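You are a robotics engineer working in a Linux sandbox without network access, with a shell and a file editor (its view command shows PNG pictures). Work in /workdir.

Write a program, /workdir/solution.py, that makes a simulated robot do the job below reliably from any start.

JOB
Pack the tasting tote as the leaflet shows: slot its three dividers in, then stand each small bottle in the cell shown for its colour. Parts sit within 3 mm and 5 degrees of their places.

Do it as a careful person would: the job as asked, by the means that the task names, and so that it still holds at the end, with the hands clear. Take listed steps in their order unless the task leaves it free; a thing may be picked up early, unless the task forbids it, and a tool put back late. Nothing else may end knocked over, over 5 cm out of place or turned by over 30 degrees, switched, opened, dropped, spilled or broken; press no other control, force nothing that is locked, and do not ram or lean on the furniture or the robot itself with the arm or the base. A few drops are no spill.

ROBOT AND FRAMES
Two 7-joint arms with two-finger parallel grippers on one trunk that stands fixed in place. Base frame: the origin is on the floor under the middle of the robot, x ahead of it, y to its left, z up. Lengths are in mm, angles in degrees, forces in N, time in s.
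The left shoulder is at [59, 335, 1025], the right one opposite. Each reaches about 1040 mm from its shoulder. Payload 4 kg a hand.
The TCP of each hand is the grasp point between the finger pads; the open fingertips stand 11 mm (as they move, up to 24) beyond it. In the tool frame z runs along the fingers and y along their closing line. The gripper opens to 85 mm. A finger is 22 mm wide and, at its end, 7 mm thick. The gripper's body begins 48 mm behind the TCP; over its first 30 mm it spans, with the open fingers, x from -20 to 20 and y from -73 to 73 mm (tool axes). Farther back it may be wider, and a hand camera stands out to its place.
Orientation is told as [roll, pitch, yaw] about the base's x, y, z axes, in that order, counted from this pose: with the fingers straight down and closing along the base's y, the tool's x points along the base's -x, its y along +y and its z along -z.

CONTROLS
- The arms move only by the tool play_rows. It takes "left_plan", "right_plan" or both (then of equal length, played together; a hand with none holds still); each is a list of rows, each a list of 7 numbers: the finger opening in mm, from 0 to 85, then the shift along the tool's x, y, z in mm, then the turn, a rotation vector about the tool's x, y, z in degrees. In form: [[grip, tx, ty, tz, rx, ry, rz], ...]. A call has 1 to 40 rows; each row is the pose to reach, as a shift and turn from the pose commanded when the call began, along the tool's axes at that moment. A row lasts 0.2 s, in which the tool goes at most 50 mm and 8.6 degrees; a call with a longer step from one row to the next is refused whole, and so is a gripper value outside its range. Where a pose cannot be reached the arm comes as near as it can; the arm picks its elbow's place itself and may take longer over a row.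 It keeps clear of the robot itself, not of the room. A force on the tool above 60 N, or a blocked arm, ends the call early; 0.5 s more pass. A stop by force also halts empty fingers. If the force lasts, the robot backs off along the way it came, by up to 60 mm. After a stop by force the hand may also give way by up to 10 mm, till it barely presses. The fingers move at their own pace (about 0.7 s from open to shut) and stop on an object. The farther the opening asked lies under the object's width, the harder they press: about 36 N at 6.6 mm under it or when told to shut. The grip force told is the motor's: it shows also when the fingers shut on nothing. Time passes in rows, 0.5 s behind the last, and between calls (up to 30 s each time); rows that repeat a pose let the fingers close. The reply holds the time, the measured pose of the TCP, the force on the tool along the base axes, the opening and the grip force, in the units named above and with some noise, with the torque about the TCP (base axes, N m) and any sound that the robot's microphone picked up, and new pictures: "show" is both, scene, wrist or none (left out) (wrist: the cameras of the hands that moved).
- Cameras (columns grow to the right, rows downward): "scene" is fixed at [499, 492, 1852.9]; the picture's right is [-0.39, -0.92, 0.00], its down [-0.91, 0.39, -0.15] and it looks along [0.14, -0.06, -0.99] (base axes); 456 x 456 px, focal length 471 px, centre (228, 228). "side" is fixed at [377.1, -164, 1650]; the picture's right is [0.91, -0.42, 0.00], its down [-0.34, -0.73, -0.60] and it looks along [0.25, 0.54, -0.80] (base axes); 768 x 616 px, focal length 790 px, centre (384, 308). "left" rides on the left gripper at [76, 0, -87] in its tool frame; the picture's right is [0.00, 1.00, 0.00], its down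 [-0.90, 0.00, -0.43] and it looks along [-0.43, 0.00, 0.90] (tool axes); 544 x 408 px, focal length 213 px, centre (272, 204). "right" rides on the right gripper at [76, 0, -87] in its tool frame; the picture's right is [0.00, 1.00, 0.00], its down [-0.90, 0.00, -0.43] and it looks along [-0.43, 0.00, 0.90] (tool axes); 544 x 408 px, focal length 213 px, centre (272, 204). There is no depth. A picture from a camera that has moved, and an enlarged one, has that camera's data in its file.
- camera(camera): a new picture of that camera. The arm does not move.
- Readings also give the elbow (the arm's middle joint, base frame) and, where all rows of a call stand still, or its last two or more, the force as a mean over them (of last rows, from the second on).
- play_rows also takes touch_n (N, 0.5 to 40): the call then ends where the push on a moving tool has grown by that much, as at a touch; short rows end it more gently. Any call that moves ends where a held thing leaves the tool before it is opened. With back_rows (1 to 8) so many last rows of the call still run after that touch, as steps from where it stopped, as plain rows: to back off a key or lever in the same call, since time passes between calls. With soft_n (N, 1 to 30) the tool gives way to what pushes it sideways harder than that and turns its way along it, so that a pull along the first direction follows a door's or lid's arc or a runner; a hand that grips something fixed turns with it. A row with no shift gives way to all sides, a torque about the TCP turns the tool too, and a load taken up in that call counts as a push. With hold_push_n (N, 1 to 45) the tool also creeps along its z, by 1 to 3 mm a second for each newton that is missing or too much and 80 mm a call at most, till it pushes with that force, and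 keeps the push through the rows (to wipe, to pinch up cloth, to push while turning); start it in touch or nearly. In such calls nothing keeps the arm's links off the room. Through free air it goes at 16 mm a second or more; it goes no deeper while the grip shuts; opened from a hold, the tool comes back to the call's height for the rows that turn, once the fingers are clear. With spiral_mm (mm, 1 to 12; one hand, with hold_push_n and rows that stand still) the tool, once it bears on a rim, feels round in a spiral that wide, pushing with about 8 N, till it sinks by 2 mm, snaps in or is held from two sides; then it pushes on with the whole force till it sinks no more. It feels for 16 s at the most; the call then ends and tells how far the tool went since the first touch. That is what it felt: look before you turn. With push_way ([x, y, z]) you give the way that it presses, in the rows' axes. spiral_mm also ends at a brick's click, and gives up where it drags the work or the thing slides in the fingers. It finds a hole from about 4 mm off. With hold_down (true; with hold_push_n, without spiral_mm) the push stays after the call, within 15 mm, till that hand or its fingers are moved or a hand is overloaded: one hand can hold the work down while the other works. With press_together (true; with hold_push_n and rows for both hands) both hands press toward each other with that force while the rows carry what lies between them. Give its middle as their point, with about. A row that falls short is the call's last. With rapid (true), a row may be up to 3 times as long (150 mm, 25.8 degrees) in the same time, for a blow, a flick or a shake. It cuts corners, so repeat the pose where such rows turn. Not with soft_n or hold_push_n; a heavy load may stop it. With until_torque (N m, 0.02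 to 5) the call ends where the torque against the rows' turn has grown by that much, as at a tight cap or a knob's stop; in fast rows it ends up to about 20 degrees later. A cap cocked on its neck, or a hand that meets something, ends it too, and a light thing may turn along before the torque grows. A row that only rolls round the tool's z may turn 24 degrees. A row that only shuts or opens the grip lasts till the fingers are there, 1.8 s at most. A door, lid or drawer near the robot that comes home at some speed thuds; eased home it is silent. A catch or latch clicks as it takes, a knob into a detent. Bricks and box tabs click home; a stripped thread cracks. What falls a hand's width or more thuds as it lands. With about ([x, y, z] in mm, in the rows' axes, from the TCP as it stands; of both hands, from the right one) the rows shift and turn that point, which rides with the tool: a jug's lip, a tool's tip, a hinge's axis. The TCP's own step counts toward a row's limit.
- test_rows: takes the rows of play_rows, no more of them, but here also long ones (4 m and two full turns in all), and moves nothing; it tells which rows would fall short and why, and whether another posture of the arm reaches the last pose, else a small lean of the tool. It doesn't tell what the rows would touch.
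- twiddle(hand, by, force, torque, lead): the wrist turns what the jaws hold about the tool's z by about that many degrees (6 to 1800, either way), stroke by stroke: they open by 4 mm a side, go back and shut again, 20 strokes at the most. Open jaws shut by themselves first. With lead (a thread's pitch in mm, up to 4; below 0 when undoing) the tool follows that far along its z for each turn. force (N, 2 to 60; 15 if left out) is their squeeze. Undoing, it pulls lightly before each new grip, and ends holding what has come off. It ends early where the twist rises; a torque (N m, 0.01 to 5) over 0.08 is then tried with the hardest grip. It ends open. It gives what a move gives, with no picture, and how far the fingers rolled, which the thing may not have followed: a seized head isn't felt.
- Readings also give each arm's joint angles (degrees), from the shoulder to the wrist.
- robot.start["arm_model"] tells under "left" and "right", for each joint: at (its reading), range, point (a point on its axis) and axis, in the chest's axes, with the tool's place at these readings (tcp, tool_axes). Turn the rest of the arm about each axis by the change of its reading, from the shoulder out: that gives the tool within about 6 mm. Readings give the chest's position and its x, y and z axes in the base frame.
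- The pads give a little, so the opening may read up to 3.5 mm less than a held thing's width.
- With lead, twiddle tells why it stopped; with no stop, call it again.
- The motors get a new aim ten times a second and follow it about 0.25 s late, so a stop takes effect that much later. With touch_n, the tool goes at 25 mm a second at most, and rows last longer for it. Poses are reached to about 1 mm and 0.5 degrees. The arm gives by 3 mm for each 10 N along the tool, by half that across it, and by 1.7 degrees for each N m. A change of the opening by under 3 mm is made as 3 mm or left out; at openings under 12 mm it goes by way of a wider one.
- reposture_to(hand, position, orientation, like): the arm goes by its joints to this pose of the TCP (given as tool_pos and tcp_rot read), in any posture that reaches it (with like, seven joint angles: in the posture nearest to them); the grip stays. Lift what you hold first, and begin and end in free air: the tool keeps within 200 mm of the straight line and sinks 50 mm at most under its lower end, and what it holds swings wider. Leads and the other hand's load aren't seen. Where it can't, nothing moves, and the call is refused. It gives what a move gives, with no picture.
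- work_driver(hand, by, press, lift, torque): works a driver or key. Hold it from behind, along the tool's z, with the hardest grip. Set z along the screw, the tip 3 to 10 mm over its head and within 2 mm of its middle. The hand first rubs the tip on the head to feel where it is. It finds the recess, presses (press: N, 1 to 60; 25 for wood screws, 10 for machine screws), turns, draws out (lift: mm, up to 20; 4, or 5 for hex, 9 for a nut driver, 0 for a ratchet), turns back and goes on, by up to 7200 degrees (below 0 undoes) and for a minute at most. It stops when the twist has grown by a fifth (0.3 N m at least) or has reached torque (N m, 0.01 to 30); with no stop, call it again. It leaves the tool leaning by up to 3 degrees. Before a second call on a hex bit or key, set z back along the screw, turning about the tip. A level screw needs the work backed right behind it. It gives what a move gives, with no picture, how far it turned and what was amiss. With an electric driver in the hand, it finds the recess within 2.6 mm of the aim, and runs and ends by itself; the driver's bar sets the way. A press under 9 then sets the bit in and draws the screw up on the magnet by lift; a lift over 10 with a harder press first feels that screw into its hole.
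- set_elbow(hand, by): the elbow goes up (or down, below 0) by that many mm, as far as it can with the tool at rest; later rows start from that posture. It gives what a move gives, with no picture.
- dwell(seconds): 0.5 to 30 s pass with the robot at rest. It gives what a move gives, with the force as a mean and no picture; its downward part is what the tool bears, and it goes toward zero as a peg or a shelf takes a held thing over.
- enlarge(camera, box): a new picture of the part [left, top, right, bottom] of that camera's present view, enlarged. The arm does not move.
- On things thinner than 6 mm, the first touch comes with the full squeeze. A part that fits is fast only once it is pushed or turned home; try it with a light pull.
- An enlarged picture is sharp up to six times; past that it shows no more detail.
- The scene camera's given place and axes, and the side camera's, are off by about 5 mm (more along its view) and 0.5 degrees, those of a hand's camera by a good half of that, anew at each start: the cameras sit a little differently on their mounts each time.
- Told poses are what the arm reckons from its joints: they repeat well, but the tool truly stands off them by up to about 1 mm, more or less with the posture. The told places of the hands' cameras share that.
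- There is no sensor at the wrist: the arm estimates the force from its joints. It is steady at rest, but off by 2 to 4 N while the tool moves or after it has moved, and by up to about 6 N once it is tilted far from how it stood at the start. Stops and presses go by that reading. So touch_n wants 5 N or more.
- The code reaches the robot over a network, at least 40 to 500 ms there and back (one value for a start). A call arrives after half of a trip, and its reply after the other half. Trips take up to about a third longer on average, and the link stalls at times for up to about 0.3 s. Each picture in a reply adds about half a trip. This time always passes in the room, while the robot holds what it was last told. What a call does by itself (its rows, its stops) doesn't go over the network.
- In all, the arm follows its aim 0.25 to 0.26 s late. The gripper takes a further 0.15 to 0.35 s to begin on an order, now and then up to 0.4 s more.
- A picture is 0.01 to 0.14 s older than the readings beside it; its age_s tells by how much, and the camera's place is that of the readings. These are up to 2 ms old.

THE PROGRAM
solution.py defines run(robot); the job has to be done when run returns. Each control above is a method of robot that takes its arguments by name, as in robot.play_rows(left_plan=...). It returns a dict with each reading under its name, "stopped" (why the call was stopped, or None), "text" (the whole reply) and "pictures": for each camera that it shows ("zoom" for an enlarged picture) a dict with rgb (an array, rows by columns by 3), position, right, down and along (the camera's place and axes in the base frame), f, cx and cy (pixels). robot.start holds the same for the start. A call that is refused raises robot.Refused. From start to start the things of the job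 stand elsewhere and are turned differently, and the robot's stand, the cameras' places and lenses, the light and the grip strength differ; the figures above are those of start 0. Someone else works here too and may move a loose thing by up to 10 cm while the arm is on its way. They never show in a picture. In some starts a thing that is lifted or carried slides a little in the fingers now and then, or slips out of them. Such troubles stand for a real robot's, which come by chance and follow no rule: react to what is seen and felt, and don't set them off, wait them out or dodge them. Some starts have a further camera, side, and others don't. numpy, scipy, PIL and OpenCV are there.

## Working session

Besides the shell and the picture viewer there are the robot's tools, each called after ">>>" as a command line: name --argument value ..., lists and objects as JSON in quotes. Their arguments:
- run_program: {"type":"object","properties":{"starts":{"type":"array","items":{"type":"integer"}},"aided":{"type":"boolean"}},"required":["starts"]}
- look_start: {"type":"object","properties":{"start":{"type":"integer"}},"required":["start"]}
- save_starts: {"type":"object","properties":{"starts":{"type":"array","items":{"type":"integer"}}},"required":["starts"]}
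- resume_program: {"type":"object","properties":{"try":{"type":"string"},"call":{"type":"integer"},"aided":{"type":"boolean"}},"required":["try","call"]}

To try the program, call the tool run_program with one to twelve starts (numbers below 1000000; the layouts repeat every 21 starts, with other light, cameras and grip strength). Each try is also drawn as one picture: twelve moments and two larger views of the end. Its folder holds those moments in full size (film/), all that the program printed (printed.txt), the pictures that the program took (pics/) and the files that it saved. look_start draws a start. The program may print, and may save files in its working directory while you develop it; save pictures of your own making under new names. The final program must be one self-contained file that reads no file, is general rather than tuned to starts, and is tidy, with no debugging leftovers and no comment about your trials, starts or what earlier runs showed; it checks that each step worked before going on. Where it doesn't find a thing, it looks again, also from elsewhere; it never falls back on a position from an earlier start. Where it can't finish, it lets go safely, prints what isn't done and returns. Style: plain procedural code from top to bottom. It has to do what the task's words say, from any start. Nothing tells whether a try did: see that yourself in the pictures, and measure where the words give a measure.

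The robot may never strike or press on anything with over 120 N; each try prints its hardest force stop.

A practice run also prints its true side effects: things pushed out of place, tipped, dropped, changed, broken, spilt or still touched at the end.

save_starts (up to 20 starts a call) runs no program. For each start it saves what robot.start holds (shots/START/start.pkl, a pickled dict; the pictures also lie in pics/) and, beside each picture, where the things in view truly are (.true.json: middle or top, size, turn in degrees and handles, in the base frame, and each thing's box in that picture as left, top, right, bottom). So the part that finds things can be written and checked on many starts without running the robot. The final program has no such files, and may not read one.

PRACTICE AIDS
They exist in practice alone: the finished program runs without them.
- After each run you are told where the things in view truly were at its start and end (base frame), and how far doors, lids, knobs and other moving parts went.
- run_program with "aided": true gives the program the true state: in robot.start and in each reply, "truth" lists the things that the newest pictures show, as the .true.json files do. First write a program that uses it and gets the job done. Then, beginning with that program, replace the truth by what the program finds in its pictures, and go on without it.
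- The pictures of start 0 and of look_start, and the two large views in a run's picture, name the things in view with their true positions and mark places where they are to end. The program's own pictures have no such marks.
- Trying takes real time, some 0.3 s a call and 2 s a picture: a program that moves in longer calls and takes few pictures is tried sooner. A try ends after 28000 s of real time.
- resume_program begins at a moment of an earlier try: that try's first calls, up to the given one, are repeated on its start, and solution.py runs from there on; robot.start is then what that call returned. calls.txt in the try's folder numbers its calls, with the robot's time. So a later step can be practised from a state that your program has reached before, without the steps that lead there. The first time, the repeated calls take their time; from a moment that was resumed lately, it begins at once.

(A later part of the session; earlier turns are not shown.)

>>> run_program --starts '[10,11,12,14,15,16,17,18,19,20,21,22]' --aided true

```text
start 10: the program ran to its end; ended at 511 s after 247 calls; force stops 0; side effects: none; picture: runs/010_start10/film.png
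truly, at the start (base frame, mm): tasting tote middle [668.0, 483.0, 784.0], turned 168.0 degrees; short divider middle [599.0, 676.0, 798.0], turned 5.0 degrees; short divider middle [603.0, 631.0, 798.0], turned 5.0 degrees; long divider middle [595.0, 721.0, 809.0], turned 5.0 degrees; small elderberry bottle middle [603.0, 65.0, 832.0], turned -79.0 degrees; small gooseberry bottle middle [562.0, -27.0, 832.0], turned -92.0 degrees; small raspberry bottle middle [662.0, 323.0, 832.0], turned -125.0 degrees; small dandelion bottle middle [558.0, 324.0, 832.0], turned 119.0 degrees; small blueberry bottle middle [614.0, 217.0, 832.0], turned -66.0 degrees; small rosehip bottle middle [728.0, 62.0, 832.0], turned 38.0 degrees; divider stand middle [599.0, 675.0, 754.0], turned -85.0 degrees
truly, at the end (base frame, mm): tasting tote middle [669.0, 503.0, 784.0], turned 166.0 degrees; short divider middle [696.0, 495.0, 802.0], turned 76.0 degrees; short divider middle [658.0, 508.0, 750.0], turned -15.0 degrees; long divider middle [669.0, 502.0, 813.0], turned -14.0 degrees; small elderberry bottle middle [722.0, 461.0, 843.0], turned -29.0 degrees; small gooseberry bottle middle [661.0, 476.0, 844.0], turned -44.0 degrees; small raspberry bottle middle [605.0, 490.0, 844.0], turned -117.0 degrees; small dandelion bottle middle [735.0, 513.0, 844.0], turned 150.0 degrees; small blueberry bottle middle [676.0, 529.0, 844.0], turned 17.0 degrees; small rosehip bottle middle [620.0, 542.0, 844.0], turned 112.0 degrees; divider stand middle [599.0, 675.0, 754.0], turned -85.0 degrees
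ch as was asked; the commanded pose now lies on the row's line, as far along as the tool got gap 4.4
    in 194 off [-0.6  0.4  0.1] tilt 1 w 25.2 F [-0.7, -0.4, 0.0]
    packed 197 off [-3.7  2.6  3.5] tilt 3 w 37.6 F [-1.2, -0.9, 1.9]
small blueberry bottle 397.8
    insert stopped in row 28 (left hand): the force on the tool changed by as much as was asked; the commanded pose now lies on the row's line, as far along as the tool got gap 4.1
    in 215 off [0.7 0.4 0.4] tilt 0 w 25.6 F [0.1, -0.3, -0.6]
    spiral time: 446.1
left_tool_pos: [670.3, 524.5, 927.1]
left_tcp_rot: [1.4, 25.6, -116.5]
left_contact_force: [5.3, 0.3, 5.3]
left_mean force: [-1.08, -0.59, 5.45]
left_moment: [0.0, -0.35, 0.07]
left_grip_width: 25.2
left_grip_force: 37.7
left_joint angles: [0.8, 40.1, 16.4, 77.6, 12.1, 47.2, -59.8]
left_elbow: [332.0, 332.0, 1346.1]
right_tool_pos: [540.3, -350.1, 1300.3]
right_tcp_rot: [0.1, 74.8, -109.9]
right_contact_force: [-1.0, -0.2, 0.3]
right_mean force: [-0.9, 0.51, 0.23]
right_moment: [-0.51, 0.14, -0.24]
right_grip_width: 85.2
right_grip_force: 0.0
right_joint angles: [-23.1, 24.5, 25.3,
    insert the pose is out of reach gap 4.1
    in 218 off [1.3 0.6 0.5] tilt 2 w 25.2 F [3.2, -1.0, 14.3]
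    packed 221 off [-0.7  2.   3.5] tilt 0 w 37.6 F [-1.9, 0.2, 1.0]
small rosehip bottle 453.2
    insert stopped in row 28 (left hand): the force on the tool changed by as much as was asked; the commanded pose now lies on the row's line, as far along as the tool got gap 4.0
    in 239 off [-0.3  0.3 -0.5] tilt 0 w 26.0 F [-1.6, -0.9, -0.3]
    spiral time: 501.9
left_tool_pos: [616.5, 539.4, 926.6]
left_tcp_rot: [0.7, 26.0, -128.2]
left_contact_force: [5.7, 2.1, 4.9]
left_mean force: [-1.91, -1.97, 5.37]
left_moment: [0.02, -0.18, 0.16]
left_grip_width: 26.0
left_grip_force: 37.5
left_joint angles: [-3.9, 32.0, 13.7, 92.9, 13.5, 35.3, -47.0]
left_elbow: [283.1, 351.0, 1381.0]
right_tool_pos: [540.3, -350.1, 1300.3]
right_tcp_rot: [0.1, 74.8, -109.9]
right_contact_force: [-0.7, -0.1, -0.1]
right_mean force: [-0.37, 0.23, 0.07]
right_moment: [-0.49, 0.13, -0.16]
right_grip_width: 85.2
right_grip_force: 0.1
right_joint angles: [-23.2, 24.5, 2
    insert stopped in row 3 (left hand): the force on the tool changed by as much as was asked; the commanded pose now lies on the row's line, as far along as the tool got gap 4.1
    in 242 off [-0.6  1.2  0.5] tilt 1 w 26.0 F [0.2, -0.3, -0.4]
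    packed 245 off [-0.   2.   3.5] tilt 0 w 38.4 F [-1.7, 0.0, 0.7]

start 11: the program ran to its end; ended at 359 s after 214 calls; force stops 0; side effects: none; picture: runs/010_start11/film.png
truly, at the start (base frame, mm): tasting tote middle [706.0, 382.0, 784.0], turned -83.0 degrees; short divider middle [666.0, 617.0, 798.0], turned -27.0 degrees; short divider middle [646.0, 576.0, 798.0], turned -27.0 degrees; long divider middle [686.0, 657.0, 809.0], turned -27.0 degrees; small elderberry bottle middle [691.0, 204.0, 832.0], turned -157.0 degrees; small gooseberry bottle middle [515.0, 161.0, 832.0], turned -38.0 degrees; small raspberry bottle middle [636.0, 45.0, 832.0], turned -69.0 degrees; small dandelion bottle middle [568.0, -88.0, 832.0], turned 3.0 degrees; small blueberry bottle middle [807.0, 74.0, 832.0], turned -72.0 degrees; small rosehip bottle middle [518.0, 460.0, 832.0], turned 64.0 degrees; divider stand middle [665.0, 615.0, 754.0], turned -117.0 degrees
truly, at the end (base frame, mm): tasting tote middle [707.0, 388.0, 784.0], turned -84.0 degrees; short divider middle [704.0, 417.0, 798.0], turned 6.0 degrees; short divider middle [710.0, 360.0, 798.0], turned 6.0 degrees; long divider middle [707.0, 388.0, 809.0], turned -84.0 degrees; small elderberry bottle middle [731.0, 449.0, 840.0], turned -151.0 degrees; small gooseberry bottle middle [737.0, 391.0, 840.0], turned -41.0 degrees; small raspberry bottle middle [742.0, 334.0, 840.0], turned -44.0 degrees; small dandelion bottle middle [674.0, 442.0, 840.0], turned 40.0 degrees; small blueberry bottle middle [679.0, 385.0, 840.0], turned -78.0 degrees; small rosehip bottle middle [685.0, 328.0, 840.0], turned 78.0 degrees; divider stand middle [665.0, 616.0,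 754.0], turned -117.0 degrees
]
    packed 65 off [1.8 6.5 0. ] tilt 0 w 16.0 F [-1.5, -0.1, 0.9]
long divider 112.1
  MOVED tote [706.49627308 382.06093467] [707.49726095 388.05226423] {'name': 'tasting tote', 'centre': [707.0, 388.0, 784.0], 'size': [211.0, 131.0, 88.0], 'yaw': -84.0, 'tilt': 0, 'foot_top_z': [740.0, 828.0]} 67
    insert None gap 0.1
    in 83 off [ 0.1 -0.6 -0.1] tilt 0 w 4.1 F [-2.3, -0.4, 6.0]
    packed 86 off [ 0.  -0.5  0. ] tilt 0 w 16.0 F [0.0, -0.9, 0.2]
small raspberry bottle 147.9
    station 96 off [-0.6  0.7 -5.5] tilt 1 w 25.2 F [-0.9, -1.7, -1.4]
    hover 100 off [-0.8  0.7 -5.7] tilt 1 w 25.2 F [-1.7, -0.3, -0.9]
  SLID
    insert stopped in row 28 (left hand): the force on the tool changed by as much as was asked; the commanded pose now lies on the row's line, as far along as the tool got gap 0.3
    in 104 off [-0.4 -0.2  0.2] tilt 0 w 25.2 F [-1.3, 0.0, 2.3]
    packed 107 off [ 0.4  0.2 -0.5] tilt 0 w 37.7 F [-2.2, -0.6, 1.4]
small gooseberry bottle 182.7
    station 117 off [-0.5  0.1 -3. ] tilt 0 w 25.2 F [-2.0, -0.4, -2.5]
    hover 121 off [-0.6 -0.4 -3.1] tilt 0 w 25.2 F [-1.1, -1.4, -2.0]
  SLID
    insert stopped in row 28 (left hand): the force on the tool changed by as much as was asked; the commanded pose now lies on the row's line, as far along as the tool got gap 0.1
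    in 125 off [ 0.6 -0.5  0.4] tilt 0 w 25.2 F [-2.8, 1.3, 1.7]
    packed 128 off [ 0.2  1.1 -0.5] tilt 0 w 37.7 F [-1.8, -0.2, 1.4]
small elderberry bottle 217.5
    insert None gap -0.2
    in 146 off [-0.  -0.2  0.7] tilt 0 w 25.8 F [-0.5, 0.0, 4.3]
    packed 149 off [-1.2  1.2 -0.5] tilt 0 w 38.4 F [-1.1, 0.3, 0.3]
small rosehip bottle 252.4
    insert None gap 0.1
    in 167 off [-0.7 -0.2 -0.6] tilt 0 w 25.2 F [-2.2, -0.4, 3.7]
    packed 170 off [ 0.4 -0.2 -0.5] tilt 0 w 38.1 F [-1.5, 0.2, 2.4]
small blueberry bottle 286.1
    insert None gap 0.2
    in 188 off [-0.5 -0.   0.3] tilt 0 w 25.5 F [-1.8, -1.1, 6.6]
    packed 191 off [ 0.1 -0.2 -0.5] tilt 0 w 38.1 F [-1.0, -1.4, 1.2]
small dandelion bottle 321.9
    station 201 off [-0.9  1.  -6.9] tilt 1 w 25.2 F [-1.2, -0.3, -1.8]
    hover 205 off [-0.9  0.7 -6.2] tilt 0 w 25.2 F [-2.2, 0.3, -1.4]
  SLID
    insert stopped in row 28 (left hand): the force on the tool changed by as much as was asked; the commanded pose now lies on the row's line, as far along as the tool got gap 0.4
    in 209 off [0.2 0.2 0.1] tilt 0 w 25.2 F [-3.3, -0.2, 0.4]
    packed 212 off [-0.2  0.8 -0.5] tilt 0 w 37.7 F [-2.4, 0.2, 1.2]

start 12: the program ran to its end; ended at 344 s after 212 calls; force stops 0; side effects: none; picture: runs/010_start12/film.png
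truly, at the start (base frame, mm): tasting tote middle [742.0, 415.0, 784.0], turned 93.0 degrees; short divider middle [616.0, 625.0, 798.0], turned -18.0 degrees; short divider middle [601.0, 582.0, 798.0], turned -18.0 degrees; long divider middle [630.0, 668.0, 809.0], turned -18.0 degrees; small elderberry bottle middle [612.0, -35.0, 832.0], turned -164.0 degrees; small gooseberry bottle middle [749.0, -83.0, 832.0], turned -1.0 degrees; small raspberry bottle middle [575.0, 52.0, 832.0], turned 156.0 degrees; small dandelion bottle middle [645.0, 184.0, 832.0], turned 100.0 degrees; small blueberry bottle middle [532.0, 256.0, 832.0], turned 16.0 degrees; small rosehip bottle middle [614.0, 418.0, 832.0], turned -21.0 degrees; divider stand middle [615.0, 623.0, 754.0], turned -108.0 degrees
truly, at the end (base frame, mm): tasting tote middle [742.0, 415.0, 784.0], turned 93.0 degrees; short divider middle [743.0, 387.0, 798.0], turned 3.0 degrees; short divider middle [740.0, 444.0, 798.0], turned 3.0 degrees; long divider middle [741.0, 415.0, 809.0], turned 93.0 degrees; small elderberry bottle middle [716.0, 356.0, 840.0], turned -114.0 degrees; small gooseberry bottle middle [714.0, 412.0, 840.0], turned 67.0 degrees; small raspberry bottle middle [711.0, 470.0, 840.0], turned -163.0 degrees; small dandelion bottle middle [773.0, 360.0, 840.0], turned 132.0 degrees; small blueberry bottle middle [770.0, 417.0, 840.0], turned 62.0 degrees; small rosehip bottle middle [767.0, 474.0, 840.0], turned -18.0 degrees; divider stand middle [615.0, 624.0, 754.0], turned -108.0 degrees; leaflet middle [974.0, 440.0, 873.0], turned -90.0 degrees
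short divider None
    insert None gap 0.1
    in 39 off [ 0.7  0.6 -0.1] tilt 0 w 4.0 F [-1.2, -1.4, 7.6]
    packed 42 off [-1.  -0.5  0. ] tilt 0 w 16.1 F [-1.0, -1.6, 2.0]
short divider 64.8
    insert None gap -0.1
    in 60 off [-0.4  0.2  0.1] tilt 0 w 4.0 F [-0.6, -1.1, 6.4]
    packed 63 off [-0.  -0.5  0. ] tilt 0 w 16.1 F [-0.2, -2.1, 2.0]
long divider 98.0
    insert None gap -0.1
    in 81 off [-0.7  0.7  0.1] tilt 0 w 4.0 F [0.4, -3.6, 7.0]
    packed 84 off [0.1 0.5 0. ] tilt 0 w 16.1 F [-0.1, -0.8, 0.8]
small raspberry bottle 133.8
    insert None gap 0.0
    in 102 off [ 0.3 -0.5 -0.5] tilt 0 w 26.0 F [-0.2, -0.9, 6.1]
    packed 105 off [-0.5 -0.9 -0.5] tilt 0 w 38.4 F [-0.8, -2.1, 2.3]
small gooseberry bottle 169.4
    insert None gap 0.0
    in 123 off [-0.4 -1.1  0.5] tilt 0 w 26.0 F [-1.5, -1.7, 6.1]
    packed 126 off [-1.5 -0.9 -0.5] tilt 0 w 38.1 F [0.4, -0.6, 2.6]
small elderberry bottle 206.4
    insert None gap 0.1
    in 144 off [-0.1  0.2 -0.6] tilt 0 w 25.7 F [-1.5, 0.0, 5.7]
    packed 147 off [-0.6  0.1 -0.5] tilt 0 w 38.1 F [-0.8, -1.3, 2.1]
small rosehip bottle 241.3
    insert None gap 0.0
    in 165 off [0.1 0.  0.5] tilt 0 w 26.0 F [1.1, -0.7, 5.2]
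    packed 168 off [ 0.6 -0.1 -0.5] tilt 0 w 38.4 F [1.0, -1.6, 2.4]
small blueberry bottle 273.5
    insert None gap 0.1
    in 186 off [-0.2 -0.2 -0.6] tilt 0 w 26.0 F [-0.5, -1.0, 5.2]
    packed 189 off [ 0.5 -0.1 -0.5] tilt 0 w 38.4 F [0.4, -0.7, 1.9]
small dandelion bottle 308.0
    insert None gap 0.2
    in 207 off [-0.3  0.1  0.3] tilt 0 w 26.0 F [0.1, -2.6, 4.3]
    packed 210 off [ 0.5 -0.1 -0.5] tilt 0 w 38.4 F [0.9, -1.0, 1.7]

start 14: the program ran to its end; ended at 347 s after 211 calls; force stops 0; side effects: none; picture: runs/010_start14/film.png
truly, at the start (base frame, mm): tasting tote middle [673.0, 373.0, 784.0], turned -3.0 degrees; short divider middle [602.0, 528.0, 798.0], turned 6.0 degrees; short divider middle [607.0, 484.0, 798.0], turned 6.0 degrees; long divider middle [597.0, 573.0, 809.0], turned 6.0 degrees; small elderberry bottle middle [616.0, 182.0, 832.0], turned 111.0 degrees; small gooseberry bottle middle [583.0, 16.0, 832.0], turned 78.0 degrees; small raspberry bottle middle [685.0, -70.0, 832.0], turned 102.0 degrees; small dandelion bottle middle [673.0, 97.0, 832.0], turned 150.0 degrees; small blueberry bottle middle [534.0, 138.0, 832.0], turned 0.0 degrees; small rosehip bottle middle [534.0, -112.0, 832.0], turned -76.0 degrees; divider stand middle [602.0, 527.0, 754.0], turned -84.0 degrees
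truly, at the end (base frame, mm): tasting tote middle [673.0, 374.0, 784.0], turned -3.0 degrees; short divider middle [645.0, 376.0, 798.0], turned 87.0 degrees; short divider middle [702.0, 373.0, 798.0], turned 87.0 degrees; long divider middle [674.0, 375.0, 809.0], turned -3.0 degrees; small elderberry bottle middle [618.0, 406.0, 840.0], turned 133.0 degrees; small gooseberry bottle middle [674.0, 403.0, 840.0], turned 116.0 degrees; small raspberry bottle middle [732.0, 401.0, 840.0], turned 140.0 degrees; small dandelion bottle middle [614.0, 350.0, 840.0], turned 172.0 degrees; small blueberry bottle middle [671.0, 347.0, 840.0], turned 54.0 degrees; small rosehip bottle middle [729.0, 344.0, 840.0], turned -32.0 degrees; divider stand middle [602.0, 527.0, 754.0], turned -84.0 degrees
short divider None
    insert None gap 0.1
    in 38 off [ 0.8  0.  -0.1] tilt 0 w 4.1 F [-1.9, 1.3, 2.3]
    packed 41 off [ 1.  -0.5  0. ] tilt 0 w 16.0 F [-0.4, 0.5, 0.1]
short divider 61.4
    insert None gap 0.1
    in 59 off [ 1.   1.2 -0.1] tilt 0 w 4.1 F [-0.7, 0.6, 2.5]
    packed 62 off [1.  0.6 0. ] tilt 0 w 16.0 F [-1.5, 0.9, -1.3]
long divider 96.9
    insert None gap 0.0
    in 80 off [0.4 0.7 0. ] tilt 0 w 4.1 F [-2.1, -0.4, 4.4]
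    packed 83 off [0.9 0.6 0. ] tilt 0 w 16.0 F [-1.3, 0.9, -1.3]
small raspberry bottle 130.7
    insert None gap -0.1
    in 101 off [0.4 0.3 0.6] tilt 0 w 25.2 F [-0.9, 2.3, 1.9]
    packed 104 off [ 0.5  1.1 -0.5] tilt 0 w 38.4 F [-2.0, 1.4, -1.1]
small gooseberry bottle 167.4
    insert None gap 0.0
    in 122 off [-0.5  0.5 -0.5] tilt 0 w 25.7 F [-1.0, 1.3, 1.2]
    packed 125 off [-0.5  0.  -0.5] tilt 0 w 38.1 F [-1.5, 1.8, -0.2]
small elderberry bottle 202.4
    insert None gap 0.0
    in 143 off [-0.7 -0.  -0.5] tilt 0 w 25.7 F [-1.1, 1.7, 3.0]
    packed 146 off [ 0.4  0.1 -0.5] tilt 0 w 38.1 F [-0.8, 0.9, -0.5]
small rosehip bottle 237.0
    insert None gap 0.1
    in 164 off [-0.5  0.5  0.4] tilt 0 w 26.0 F [-0.6, 3.1, 1.2]
    packed 167 off [ 0.5  1.  -0.5] tilt 0 w 38.1 F [-0.2, 1.1, -0.1]
small blueberry bottle 274.0
    insert None gap 0.0
    in 185 off [-0.7  0.8 -0.5] tilt 0 w 25.7 F [-0.2, 2.2, 2.6]
    packed 188 off [-0.6  0.9 -0.5] tilt 0 w 38.1 F [-0.4, 1.1, -1.2]
small dandelion bottle 310.6
    insert None gap -0.1
    in 206 off [-0.9 -0.  -0.4] tilt 0 w 25.7 F [0.1, 1.2, 2.0]
    packed 209 off [-0.7  0.9 -0.5] tilt 0 w 38.1 F [-0.1, 1.4, -0.7]

start 15: the program ran to its end; ended at 330 s after 211 calls; force stops 0; side effects: none; picture: runs/010_start15/film.png
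truly, at the start (base frame, mm): tasting tote middle [738.0, 352.0, 784.0], turned -159.0 degrees; short divider middle [619.0, 555.0, 798.0], turned -8.0 degrees; short divider middle [613.0, 511.0, 798.0], turned -8.0 degrees; long divider middle [626.0, 600.0, 809.0], turned -8.0 degrees; small elderberry bottle middle [712.0, 168.0, 832.0], turned 137.0 degrees; small gooseberry bottle middle [556.0, -8.0, 832.0], turned -176.0 degrees; small raspberry bottle middle [535.0, 268.0, 832.0], turned -11.0 degrees; small dandelion bottle middle [550.0, 85.0, 832.0], turned 77.0 degrees; small blueberry bottle middle [626.0, 183.0, 832.0], turned -81.0 degrees; small rosehip bottle middle [649.0, 11.0, 832.0], turned 12.0 degrees; divider stand middle [619.0, 554.0, 754.0], turned -98.0 degrees
truly, at the end (base frame, mm): tasting tote middle [738.0, 352.0, 784.0], turned -159.0 degrees; short divider middle [712.0, 342.0, 798.0], turned -69.0 degrees; short divider middle [765.0, 362.0, 798.0], turned -69.0 degrees; long divider middle [739.0, 352.0, 809.0], turned 21.0 degrees; small elderberry bottle middle [802.0, 344.0, 840.0], turned 156.0 degrees; small gooseberry bottle middle [749.0, 325.0, 840.0], turned -142.0 degrees; small raspberry bottle middle [695.0, 304.0, 840.0], turned 24.0 degrees; small dandelion bottle middle [781.0, 399.0, 840.0], turned 124.0 degrees; small blueberry bottle middle [729.0, 378.0, 840.0], turned -63.0 degrees; small rosehip bottle middle [676.0, 358.0, 840.0], turned 43.0 degrees; divider stand middle [619.0, 554.0, 754.0], turned -98.0 degrees
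short divider None
    hover 34 off [ 1.   0.2 -7. ] tilt 2 w 4.0 F [0.4, -0.2, 0.3]
  SLID
    insert None gap -0.6
    in 38 off [-1.1 -0.4  0.6] tilt 0 w 4.0 F [-2.1, -1.4, 4.8]
    packed 41 off [-1.1  0.6  0. ] tilt 0 w 16.1 F [-0.3, 0.0, 1.1]
short divider 59.3
    insert None gap -0.6
    in 59 off [-0.1  0.6  0.6] tilt 0 w 4.0 F [-1.1, -0.2, 6.5]
    packed 62 off [-0.5  0.6  0. ] tilt 0 w 16.1 F [-0.2, 0.5, 1.1]
long divider 92.4
    insert None gap 2.0
    in 80 off [-0.1 -0.1 -2. ] tilt 0 w 4.0 F [-1.0, 2.5, 7.0]
    packed 83 off [-0.9 -0.1  0. ] tilt 0 w 16.1 F [-0.4, -1.0, 1.2]
small elderberry bottle 125.8
    insert None gap 1.0
    in 101 off [-1.  -0.6 -0.5] tilt 0 w 25.6 F [-0.1, -0.7, 4.2]
    packed 104 off [ 0.1  1.4 -0.5] tilt 0 w 37.9 F [-0.1, -1.3, 0.7]
small gooseberry bottle 158.9
    insert None gap 0.0
    in 122 off [-0.2  0.2 -0.5] tilt 0 w 25.6 F [-1.5, -0.8, 4.4]
    packed 125 off [-0.6  0.1 -0.5] tilt 0 w 37.9 F [-0.7, 0.0, 0.2]
small raspberry bottle 193.3
    insert None gap -0.2
    in 143 off [ 0.1 -0.3  0.7] tilt 0 w 25.9 F [-1.0, -0.8, 2.2]
    packed 146 off [ 0.3  0.4 -0.5] tilt 0 w 38.4 F [0.1, -0.5, 1.0]
small dandelion bottle 226.5
    insert None gap 0.1
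    in 164 off [-0.5  0.1  0.4] tilt 0 w 25.9 F [-0.7, -0.5, 2.4]
    packed 167 off [ 0.  -0.5 -0.5] tilt 0 w 38.4 F [-1.5, -0.6, 0.9]
small blueberry bottle 260.3
    insert None gap -0.1
    in 185 off [-1.2  0.4 -0.4] tilt 0 w 25.6 F [-0.6, -0.8, 3.6]
    packed 188 off [-0.9  0.5 -0.5] tilt 0 w 37.9 F [-0.2, 0.3, 0.3]
small rosehip bottle 292.7
    insert None gap 0.1
    in 206 off [ 0.2 -0.1  0.4] tilt 0 w 25.6 F [0.2, 1.0, 3.5]
    packed 209 off [-1.3  0.2 -0.5] tilt 0 w 37.9 F [2.2, -0.7, 1.1]

start 16: the program ran to its end; ended at 413 s after 228 calls; force stops 0; side effects: none; picture: runs/010_start16/film.png
truly, at the start (base frame, mm): tasting tote middle [755.0, 417.0, 784.0], turned -6.0 degrees; short divider middle [587.0, 663.0, 798.0], turned -13.0 degrees; short divider middle [577.0, 619.0, 798.0], turned -13.0 degrees; long divider middle [597.0, 707.0, 809.0], turned -13.0 degrees; small elderberry bottle middle [699.0, 268.0, 832.0], turned -17.0 degrees; small gooseberry bottle middle [711.0, -63.0, 832.0], turned 84.0 degrees; small raspberry bottle middle [695.0, 185.0, 832.0], turned 57.0 degrees; small dandelion bottle middle [577.0, 28.0, 832.0], turned 153.0 degrees; small blueberry bottle middle [607.0, 247.0, 832.0], turned -108.0 degrees; small rosehip bottle middle [874.0, 49.0, 832.0], turned 29.0 degrees; divider stand middle [586.0, 661.0, 754.0], turned -103.0 degrees
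truly, at the end (base frame, mm): tasting tote middle [757.0, 419.0, 784.0], turned -5.0 degrees; short divider middle [729.0, 422.0, 798.0], turned 85.0 degrees; short divider middle [786.0, 417.0, 798.0], turned 85.0 degrees; long divider middle [757.0, 419.0, 809.0], turned -5.0 degrees; small elderberry bottle middle [703.0, 451.0, 840.0], turned 0.0 degrees; small gooseberry bottle middle [759.0, 447.0, 840.0], turned 126.0 degrees; small raspberry bottle middle [816.0, 443.0, 840.0], turned 95.0 degrees; small dandelion bottle middle [698.0, 396.0, 840.0], turned -167.0 degrees; small blueberry bottle middle [756.0, 392.0, 840.0], turned -74.0 degrees; small rosehip bottle middle [810.0, 387.0, 840.0], turned 80.0 degrees; divider stand middle [586.0, 661.0, 754.0], turned -103.0 degrees
ral time: 308.4
left_tool_pos: [808.8, 389.0, 925.8]
left_tcp_rot: [0.7, 44.6, -146.3]
left_contact_force: [-4.0, -8.6, 5.0]
left_mean force: [-0.53, -1.91, 4.24]
left_moment: [-0.07, 0.31, 0.0]
left_grip_width: 24.8
left_grip_force: 35.8
left_joint angles: [8.2, 46.3, 4.6, 76.4, 50.4, 30.3, -78.0]
left_elbow: [362.0, 292.0, 1314.8]
right_tool_pos: [539.1, -351.0, 1300.1]
right_tcp_rot: [0.2, 74.8, -109.9]
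right_contact_force: [-0.5, 1.3, 1.3]
right_mean force: [-0.53, 1.07, 1.56]
right_moment: [-0.34, 0.16, 0.33]
right_grip_width: 85.1
right_grip_force: 0.0
right_joint angles: [-34.5, 23.6, 6.9, 
    spiral 166 off [-0.2  0.3 -3. ] tilt 1 w 24.8 F [-4.0, -8.6, 5.0]
    insert the pose is out of reach gap 3.2
    in 167 off [-0.4 -0.4 -2.7] tilt 1 w 24.8 F [-4.7, -9.0, 10.9]
    packed 170 off [ 0.8  3.9 -0.5] tilt 0 w 38.4 F [0.2, -0.9, -1.5]
small blueberry bottle 316.1
    lifted 179 off [ 1.000e-01 -5.600e+00 -1.536e+02] tilt 5 w 0.0 F [-0.1, -0.4, 0.1]
  LOST stopped in row 6 (left hand): the held thing left the tool; the commanded pose is now the measured one time: 331.3
left_tool_pos: [605.1, 248.2, 1070.3]
left_tcp_rot: [-0.3, 25.1, 155.9]
left_contact_force: [-0.1, -0.4, 0.1]
left_moment: [0.2, -0.05, 0.08]
left_grip_width: 0.0
left_grip_force: 28.0
left_joint angles: [-23.5, 21.1, -39.2, 86.5, 9.9, 52.3, 8.8]
left_elbow: [193.0, 395.0, 1419.2]
right_tool_pos: [539.4, -350.7, 1300.0]
right_tcp_rot: [0.2, 74.8, -110.0]
right_contact_force: [0.8, 0.5, 2.3]
right_moment: [-0.59, 0.33, 0.6]
right_grip_width: 85.1
right_grip_force: 0.0
right_joint angles: [-34.5, 23.6, 6.9, 71.8, -74.8, 108.6, 101.1]
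right_elbow: [196.0, -429.9, 1409.9]
left joints allow a turn about the tool's z of: [210.0, -200.0]
chest position: [-0.1, -0.1, 1024.9]
chest axes: 
  LOST truth [{'name': 'small blueberry bottle', 'centre': [611.0, 249.0, 832.0], 'size': [49.0, 49.0, 185.0], 'yaw': -102.0, 'tilt': 0, 'foot_top_z': [740.0, 925.0]}]
  MOVED small blueberry bottle [607. 247.] {'name': 'small blueberry bottle', 'centre': [611.0, 249.0, 832.0], 'size': [49.0, 49.0, 185.0], 'yaw': -102.0, 'tilt': 0, 'foot_top_z': [740.0, 925.0]} 184
    insert None gap -0.1
    in 202 off [-0.6  0.6  0.6] tilt 0 w 25.6 F [-0.2, -0.4, 1.0]
    packed 205 off [ 1.4  1.  -0.5] tilt 0 w 38.1 F [0.3, -0.1, -0.3]
small dandelion bottle 372.1
    insert None gap 0.6
    in 223 off [-0.6 -0.7 -0.1] tilt 0 w 25.6 F [0.0, -0.4, 2.8]
    packed 226 off [ 0.2 -0.1 -0.5] tilt 0 w 38.1 F [0.8, -1.2, -1.2]

start 17: the program ran to its end; ended at 379 s after 224 calls; force stops 0; side effects: none; picture: runs/010_start17/film.png
truly, at the start (base frame, mm): tasting tote middle [736.0, 365.0, 784.0], turned 72.0 degrees; short divider middle [710.0, 570.0, 798.0], turned -6.0 degrees; short divider middle [705.0, 525.0, 798.0], turned -6.0 degrees; long divider middle [715.0, 615.0, 809.0], turned -6.0 degrees; small elderberry bottle middle [559.0, 1.0, 832.0], turned -32.0 degrees; small gooseberry bottle middle [590.0, 137.0, 832.0], turned 155.0 degrees; small raspberry bottle middle [678.0, -25.0, 832.0], turned -70.0 degrees; small dandelion bottle middle [753.0, 166.0, 832.0], turned -132.0 degrees; small blueberry bottle middle [599.0, 426.0, 832.0], turned 99.0 degrees; small rosehip bottle middle [843.0, 182.0, 832.0], turned -64.0 degrees; divider stand middle [710.0, 568.0, 754.0], turned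 -96.0 degrees
truly, at the end (base frame, mm): tasting tote middle [736.0, 365.0, 784.0], turned 72.0 degrees; short divider middle [727.0, 338.0, 798.0], turned -18.0 degrees; short divider middle [745.0, 392.0, 798.0], turned -18.0 degrees; long divider middle [736.0, 365.0, 809.0], turned 72.0 degrees; small elderberry bottle middle [693.0, 320.0, 840.0], turned 2.0 degrees; small gooseberry bottle middle [708.0, 374.0, 840.0], turned 170.0 degrees; small raspberry bottle middle [728.0, 429.0, 840.0], turned -32.0 degrees; small dandelion bottle middle [744.0, 301.0, 840.0], turned -121.0 degrees; small blueberry bottle middle [763.0, 356.0, 840.0], turned 107.0 degrees; small rosehip bottle middle [781.0, 411.0, 840.0], turned -58.0 degrees; divider stand middle [710.0, 568.0, 754.0], turned -96.0 degrees
ong as the tool got gap 0.2
    in 101 off [0.1 0.4 0.3] tilt 0 w 25.6 F [-0.4, 0.1, 0.6]
    packed 104 off [ 1.4 -1.6 -0.5] tilt 0 w 38.0 F [0.2, 0.9, -0.2]
small gooseberry bottle 176.8
    lifted 112 off [ -1.8  -2.3 -37.3] tilt 5 w 0.0 F [1.5, 0.3, 2.6]
  LOST stopped in row 6 (left hand): the held thing left the tool; the commanded pose is now the measured one time: 190.5
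left_tool_pos: [590.2, 138.2, 953.7]
left_tcp_rot: [-0.2, 25.6, 159.4]
left_contact_force: [1.5, 0.3, 2.6]
left_moment: [-0.03, 0.24, 0.0]
left_grip_width: 0.0
left_grip_force: 27.6
left_joint angles: [-11.0, 31.5, -45.9, 99.2, 42.0, 37.7, -34.2]
left_elbow: [271.1, 378.1, 1386.0]
right_tool_pos: [540.1, -349.9, 1300.3]
right_tcp_rot: [0.3, 74.8, -109.8]
right_contact_force: [-3.7, -1.7, 1.8]
right_moment: [-0.22, -0.02, -0.33]
right_grip_width: 85.3
right_grip_force: 0.0
right_joint angles: [-34.0, 23.7, 7.4, 71.7, -75.0, 108.7, 101.1]
right_elbow: [197.9, -429.0, 1410.0]
left joints allow a turn about the tool's z of: [230.0, -230.0]
chest position: [0.2, 0.2, 1025.0]
chest axe
  LOST truth [{'name': 'small gooseberry bottle', 'centre': [590.0, 136.0, 834.0], 'size': [49.0, 49.0, 185.0], 'yaw': 148.0, 'tilt': 5, 'foot_top_z': [739.0, 929.0]}]
  MOVED small gooseberry bottle [590. 137.] {'name': 'small gooseberry bottle', 'centre': [592.0, 144.0, 832.0], 'size': [49.0, 49.0, 185.0], 'yaw': 148.0, 'tilt': 0, 'foot_top_z': [740.0, 925.0]} 117
    insert None gap 0.0
    in 135 off [-0.8 -0.1  0.5] tilt 0 w 25.2 F [-1.4, 1.2, 3.1]
    packed 138 off [-0.1  0.4 -0.5] tilt 0 w 37.6 F [-1.2, -0.9, 0.4]
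small elderberry bottle 230.9
    insert stopped in row 28 (left hand): the force on the tool changed by as much as was asked; the commanded pose now lies on the row's line, as far along as the tool got gap 0.5
    in 156 off [ 0.6  0.2 -0. ] tilt 0 w 26.0 F [0.0, 1.6, -0.5]
    packed 159 off [ 0.9 -2.  -0.5] tilt 0 w 38.0 F [0.1, -1.8, 0.8]
small rosehip bottle 267.9
    insert None gap 0.1
    in 177 off [0.4 1.2 0.4] tilt 0 w 25.2 F [0.0, -0.5, 1.4]
    packed 180 off [ 0.7 -0.6 -0.5] tilt 0 w 37.6 F [-2.1, -0.9, 0.7]
small blueberry bottle 305.4
    insert None gap 0.2
    in 198 off [-0.6 -0.4 -0.7] tilt 0 w 25.2 F [0.2, -1.6, 3.6]
    packed 201 off [-0.2 -0.5 -0.5] tilt 0 w 37.6 F [-0.1, 0.9, 1.6]
small dandelion bottle 340.6
    insert None gap 0.2
    in 219 off [ 0.2 -0.   0.3] tilt 0 w 26.0 F [-1.4, 0.7, 2.8]
    packed 222 off [-1.4  0.6 -0.5] tilt 0 w 38.4 F [0.1, -0.7, 0.5]

start 18: the program ran to its end; ended at 335 s after 222 calls; force stops 0; side effects: none; picture: runs/010_start18/film.png
truly, at the start (base frame, mm): tasting tote middle [605.0, 335.0, 784.0], turned -106.0 degrees; short divider middle [648.0, 550.0, 798.0], turned 8.0 degrees; short divider middle [654.0, 506.0, 798.0], turned 8.0 degrees; long divider middle [642.0, 595.0, 809.0], turned 8.0 degrees; small elderberry bottle middle [611.0, -42.0, 832.0], turned 8.0 degrees; small gooseberry bottle middle [627.0, 34.0, 832.0], turned -14.0 degrees; small raspberry bottle middle [813.0, 78.0, 832.0], turned -103.0 degrees; small dandelion bottle middle [822.0, 285.0, 832.0], turned -10.0 degrees; small blueberry bottle middle [570.0, 153.0, 832.0], turned -134.0 degrees; small rosehip bottle middle [696.0, 139.0, 832.0], turned -130.0 degrees; divider stand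 middle [648.0, 549.0, 754.0], turned -82.0 degrees
truly, at the end (base frame, mm): tasting tote middle [604.0, 335.0, 784.0], turned -106.0 degrees; short divider middle [597.0, 307.0, 798.0], turned -16.0 degrees; short divider middle [613.0, 362.0, 798.0], turned -16.0 degrees; long divider middle [605.0, 334.0, 809.0], turned 74.0 degrees; small elderberry bottle middle [612.0, -41.0, 832.0], turned 7.0 degrees; small gooseberry bottle middle [632.0, 327.0, 840.0], turned 13.0 degrees; small raspberry bottle middle [894.0, 89.0, 817.0], turned -93.0 degrees; small dandelion bottle middle [595.0, 397.0, 840.0], turned -29.0 degrees; small blueberry bottle middle [578.0, 343.0, 840.0], turned -84.0 degrees; small rosehip bottle middle [562.0, 289.0, 840.0], turned -103.0 degrees; divider stand middle [648.0, 549.0, 754.0], turned -82.0 degrees
16]
right_grip_width: 85.2
right_grip_force: 0.0
right_joint angles: [-33.2, 23.6, 8.9, 71.9, -75.6, 109.2, 10
  LOST truth [{'name': 'small elderberry bottle', 'centre': [612.0, -41.0, 832.0], 'size': [49.0, 49.0, 185.0], 'yaw': 7.0, 'tilt': 0, 'foot_top_z': [740.0, 925.0]}]
small gooseberry bottle 175.3
    insert None gap 0.1
    in 140 off [-0.4 -0.1  0.4] tilt 0 w 25.2 F [1.6, -1.1, 5.4]
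    packed 143 off [-0.   0.1 -0.5] tilt 0 w 37.7 F [0.1, 0.6, -0.2]
small raspberry bottle 208.8
  STOP go the pose is out of reach
  LOST the pose is out of reach time: 228.5
left_tool_pos: [811.0, 78.8, 1066.0]
left_tcp_rot: [-0.3, 35.1, 161.0]
left_contact_force: [1.1, -0.6, -2.1]
left_moment: [0.08, 0.33, -0.11]
left_grip_width: 25.7
left_grip_force: 20.8
left_joint angles: [175.5, -62.5, 93.2, 46.4, 82.5, 74.7, -25.4]
left_elbow: [430.0, 346.9, 1225.0]
left hand out of reach, approached as far as the arm can: row 6 (row 6: joint 1 at its end (1 is at the shoulder); short by 13.0 mm and 0.0 degrees)
right_tool_pos: [539.6, -350.6, 1300.3]
right_tcp_rot: [0.4, 74.9, -109.7]
right_contact_force: [0.3, 0.7, 0.4]
right_moment: [-0.22, -0.35, -0.05]
right_grip_width: 85.2
right_grip_force: 0.0
right_joint angles: [-33.3, 23.6, 8.8, 71.9, -75.5, 109.2, 1
  LOST truth [{'name': 'small raspberry bottle', 'centre': [813.0, 78.0, 983.0], 'size': [49.0, 49.0, 185.0], 'yaw': -103.0, 'tilt': 0, 'foot_top_z': [891.0, 1076.0]}]
  MOVED small raspberry bottle [813.  78.] {'name': 'small raspberry bottle', 'centre': [894.0, 89.0, 817.0], 'size': [49.0, 49.0, 185.0], 'yaw': -93.0, 'tilt': 49, 'foot_top_z': [733.0, 901.0]} 157
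small dandelion bottle 232.5
    insert stopped in row 28 (left hand): the force on the tool changed by as much as was asked; the commanded pose now lies on the row's line, as far along as the tool got gap 0.4
    in 175 off [ 0.5 -0.5  0.1] tilt 0 w 25.7 F [1.1, -1.4, -0.3]
    packed 178 off [-0.1  2.3 -0.5] tilt 0 w 38.4 F [0.9, -0.9, -0.8]
small blueberry bottle 266.6
    insert stopped in row 28 (left hand): the force on the tool changed by as much as was asked; the commanded pose now lies on the row's line, as far along as the tool got gap -0.1
    in 196 off [0.1 0.5 0.6] tilt 0 w 25.7 F [0.3, 0.7, -0.4]
    packed 199 off [-0.5  0.8 -0.5] tilt 0 w 37.9 F [1.1, -0.7, -1.3]
small rosehip bottle 299.4
    insert None gap -0.1
    in 217 off [0.2 0.4 0.6] tilt 0 w 25.7 F [1.3, 0.7, 5.4]
    packed 220 off [-1.2  0.3 -0.5] tilt 0 w 38.4 F [1.3, 0.1, -0.4]

start 19: the program ran to its end; ended at 338 s after 211 calls; force stops 0; side effects: none; picture: runs/010_start19/film.png
truly, at the start (base frame, mm): tasting tote middle [706.0, 411.0, 784.0], turned 93.0 degrees; short divider middle [602.0, 625.0, 798.0], turned 19.0 degrees; short divider middle [617.0, 582.0, 798.0], turned 19.0 degrees; long divider middle [588.0, 668.0, 809.0], turned 19.0 degrees; small elderberry bottle middle [600.0, 109.0, 832.0], turned -146.0 degrees; small gooseberry bottle middle [694.0, 193.0, 832.0], turned -124.0 degrees; small raspberry bottle middle [624.0, 18.0, 832.0], turned -141.0 degrees; small dandelion bottle middle [586.0, 267.0, 832.0], turned -173.0 degrees; small blueberry bottle middle [718.0, -38.0, 832.0], turned 38.0 degrees; small rosehip bottle middle [582.0, 384.0, 832.0], turned 100.0 degrees; divider stand middle [603.0, 624.0, 754.0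], turned -71.0 degrees
truly, at the end (base frame, mm): tasting tote middle [706.0, 411.0, 784.0], turned 93.0 degrees; short divider middle [707.0, 383.0, 798.0], turned 3.0 degrees; short divider middle [704.0, 440.0, 798.0], turned 3.0 degrees; long divider middle [706.0, 412.0, 809.0], turned 93.0 degrees; small elderberry bottle middle [680.0, 352.0, 840.0], turned -107.0 degrees; small gooseberry bottle middle [678.0, 409.0, 840.0], turned -105.0 degrees; small raspberry bottle middle [674.0, 466.0, 840.0], turned -100.0 degrees; small dandelion bottle middle [737.0, 355.0, 840.0], turned -134.0 degrees; small blueberry bottle middle [734.0, 412.0, 840.0], turned 74.0 degrees; small rosehip bottle middle [731.0, 470.0, 840.0], turned 91.0 degrees; divider stand middle [603.0, 624.0, 754.0], turned -71.0 degrees
short divider None
    insert None gap 0.1
    in 38 off [-0.6 -0.2 -0.1] tilt 0 w 3.9 F [-2.0, -0.7, 4.9]
    packed 41 off [0.  0.4 0. ] tilt 0 w 16.0 F [0.0, -1.2, 1.2]
short divider 59.8
    insert None gap -0.2
    in 59 off [0.9 0.4 0.2] tilt 0 w 3.9 F [-2.5, -0.5, 4.7]
    packed 62 off [-1.  -0.4  0. ] tilt 0 w 16.0 F [-0.6, -1.0, -0.1]
long divider 91.5
    insert None gap -0.2
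    in 80 off [ 0.5 -0.5  0.2] tilt 0 w 3.9 F [-0.8, -0.1, 3.1]
    packed 83 off [ 1.  -0.6  0. ] tilt 0 w 16.0 F [-1.2, -0.5, -0.6]
small raspberry bottle 127.4
    insert None gap -0.2
    in 101 off [-0.3  0.7 -0.3] tilt 0 w 25.5 F [-0.7, -0.6, 4.1]
    packed 104 off [-0.4  0.1 -0.5] tilt 0 w 38.1 F [-1.0, -0.3, 0.9]
small gooseberry bottle 163.7
    insert stopped in row 28 (left hand): the force on the tool changed by as much as was asked; the commanded pose now lies on the row's line, as far along as the tool got gap 0.2
    in 122 off [ 0.4 -0.4  0.3] tilt 0 w 25.5 F [0.2, 0.0, 1.1]
    packed 125 off [-0.5 -0.9 -0.5] tilt 0 w 38.1 F [-0.4, -0.2, 2.3]
small elderberry bottle 199.4
    insert None gap 0.2
    in 143 off [0.4 0.5 0.3] tilt 0 w 26.0 F [-1.6, -0.2, 4.1]
    packed 146 off [-0.6  0.1 -0.5] tilt 0 w 38.1 F [-1.3, -0.6, 1.6]
small rosehip bottle 233.6
    insert None gap -0.3
    in 164 off [-0.2  0.4  0.8] tilt 0 w 25.5 F [-2.3, -0.8, 3.4]
    packed 167 off [ 0.6 -0.1 -0.5] tilt 0 w 38.1 F [-0.5, 0.3, 1.2]
small blueberry bottle 266.1
    insert None gap -0.1
    in 185 off [-0.2  0.   0.6] tilt 0 w 25.5 F [0.3, -0.3, 3.9]
    packed 188 off [-0.5 -0.  -0.5] tilt 0 w 38.1 F [-1.9, 0.0, 2.0]
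small dandelion bottle 302.6
    insert None gap 0.1
    in 206 off [ 0.1 -0.1 -0.6] tilt 0 w 26.0 F [0.0, -0.4, 3.7]
    packed 209 off [-0.5 -0.  -0.5] tilt 0 w 38.1 F [-1.5, -0.3, 1.2]

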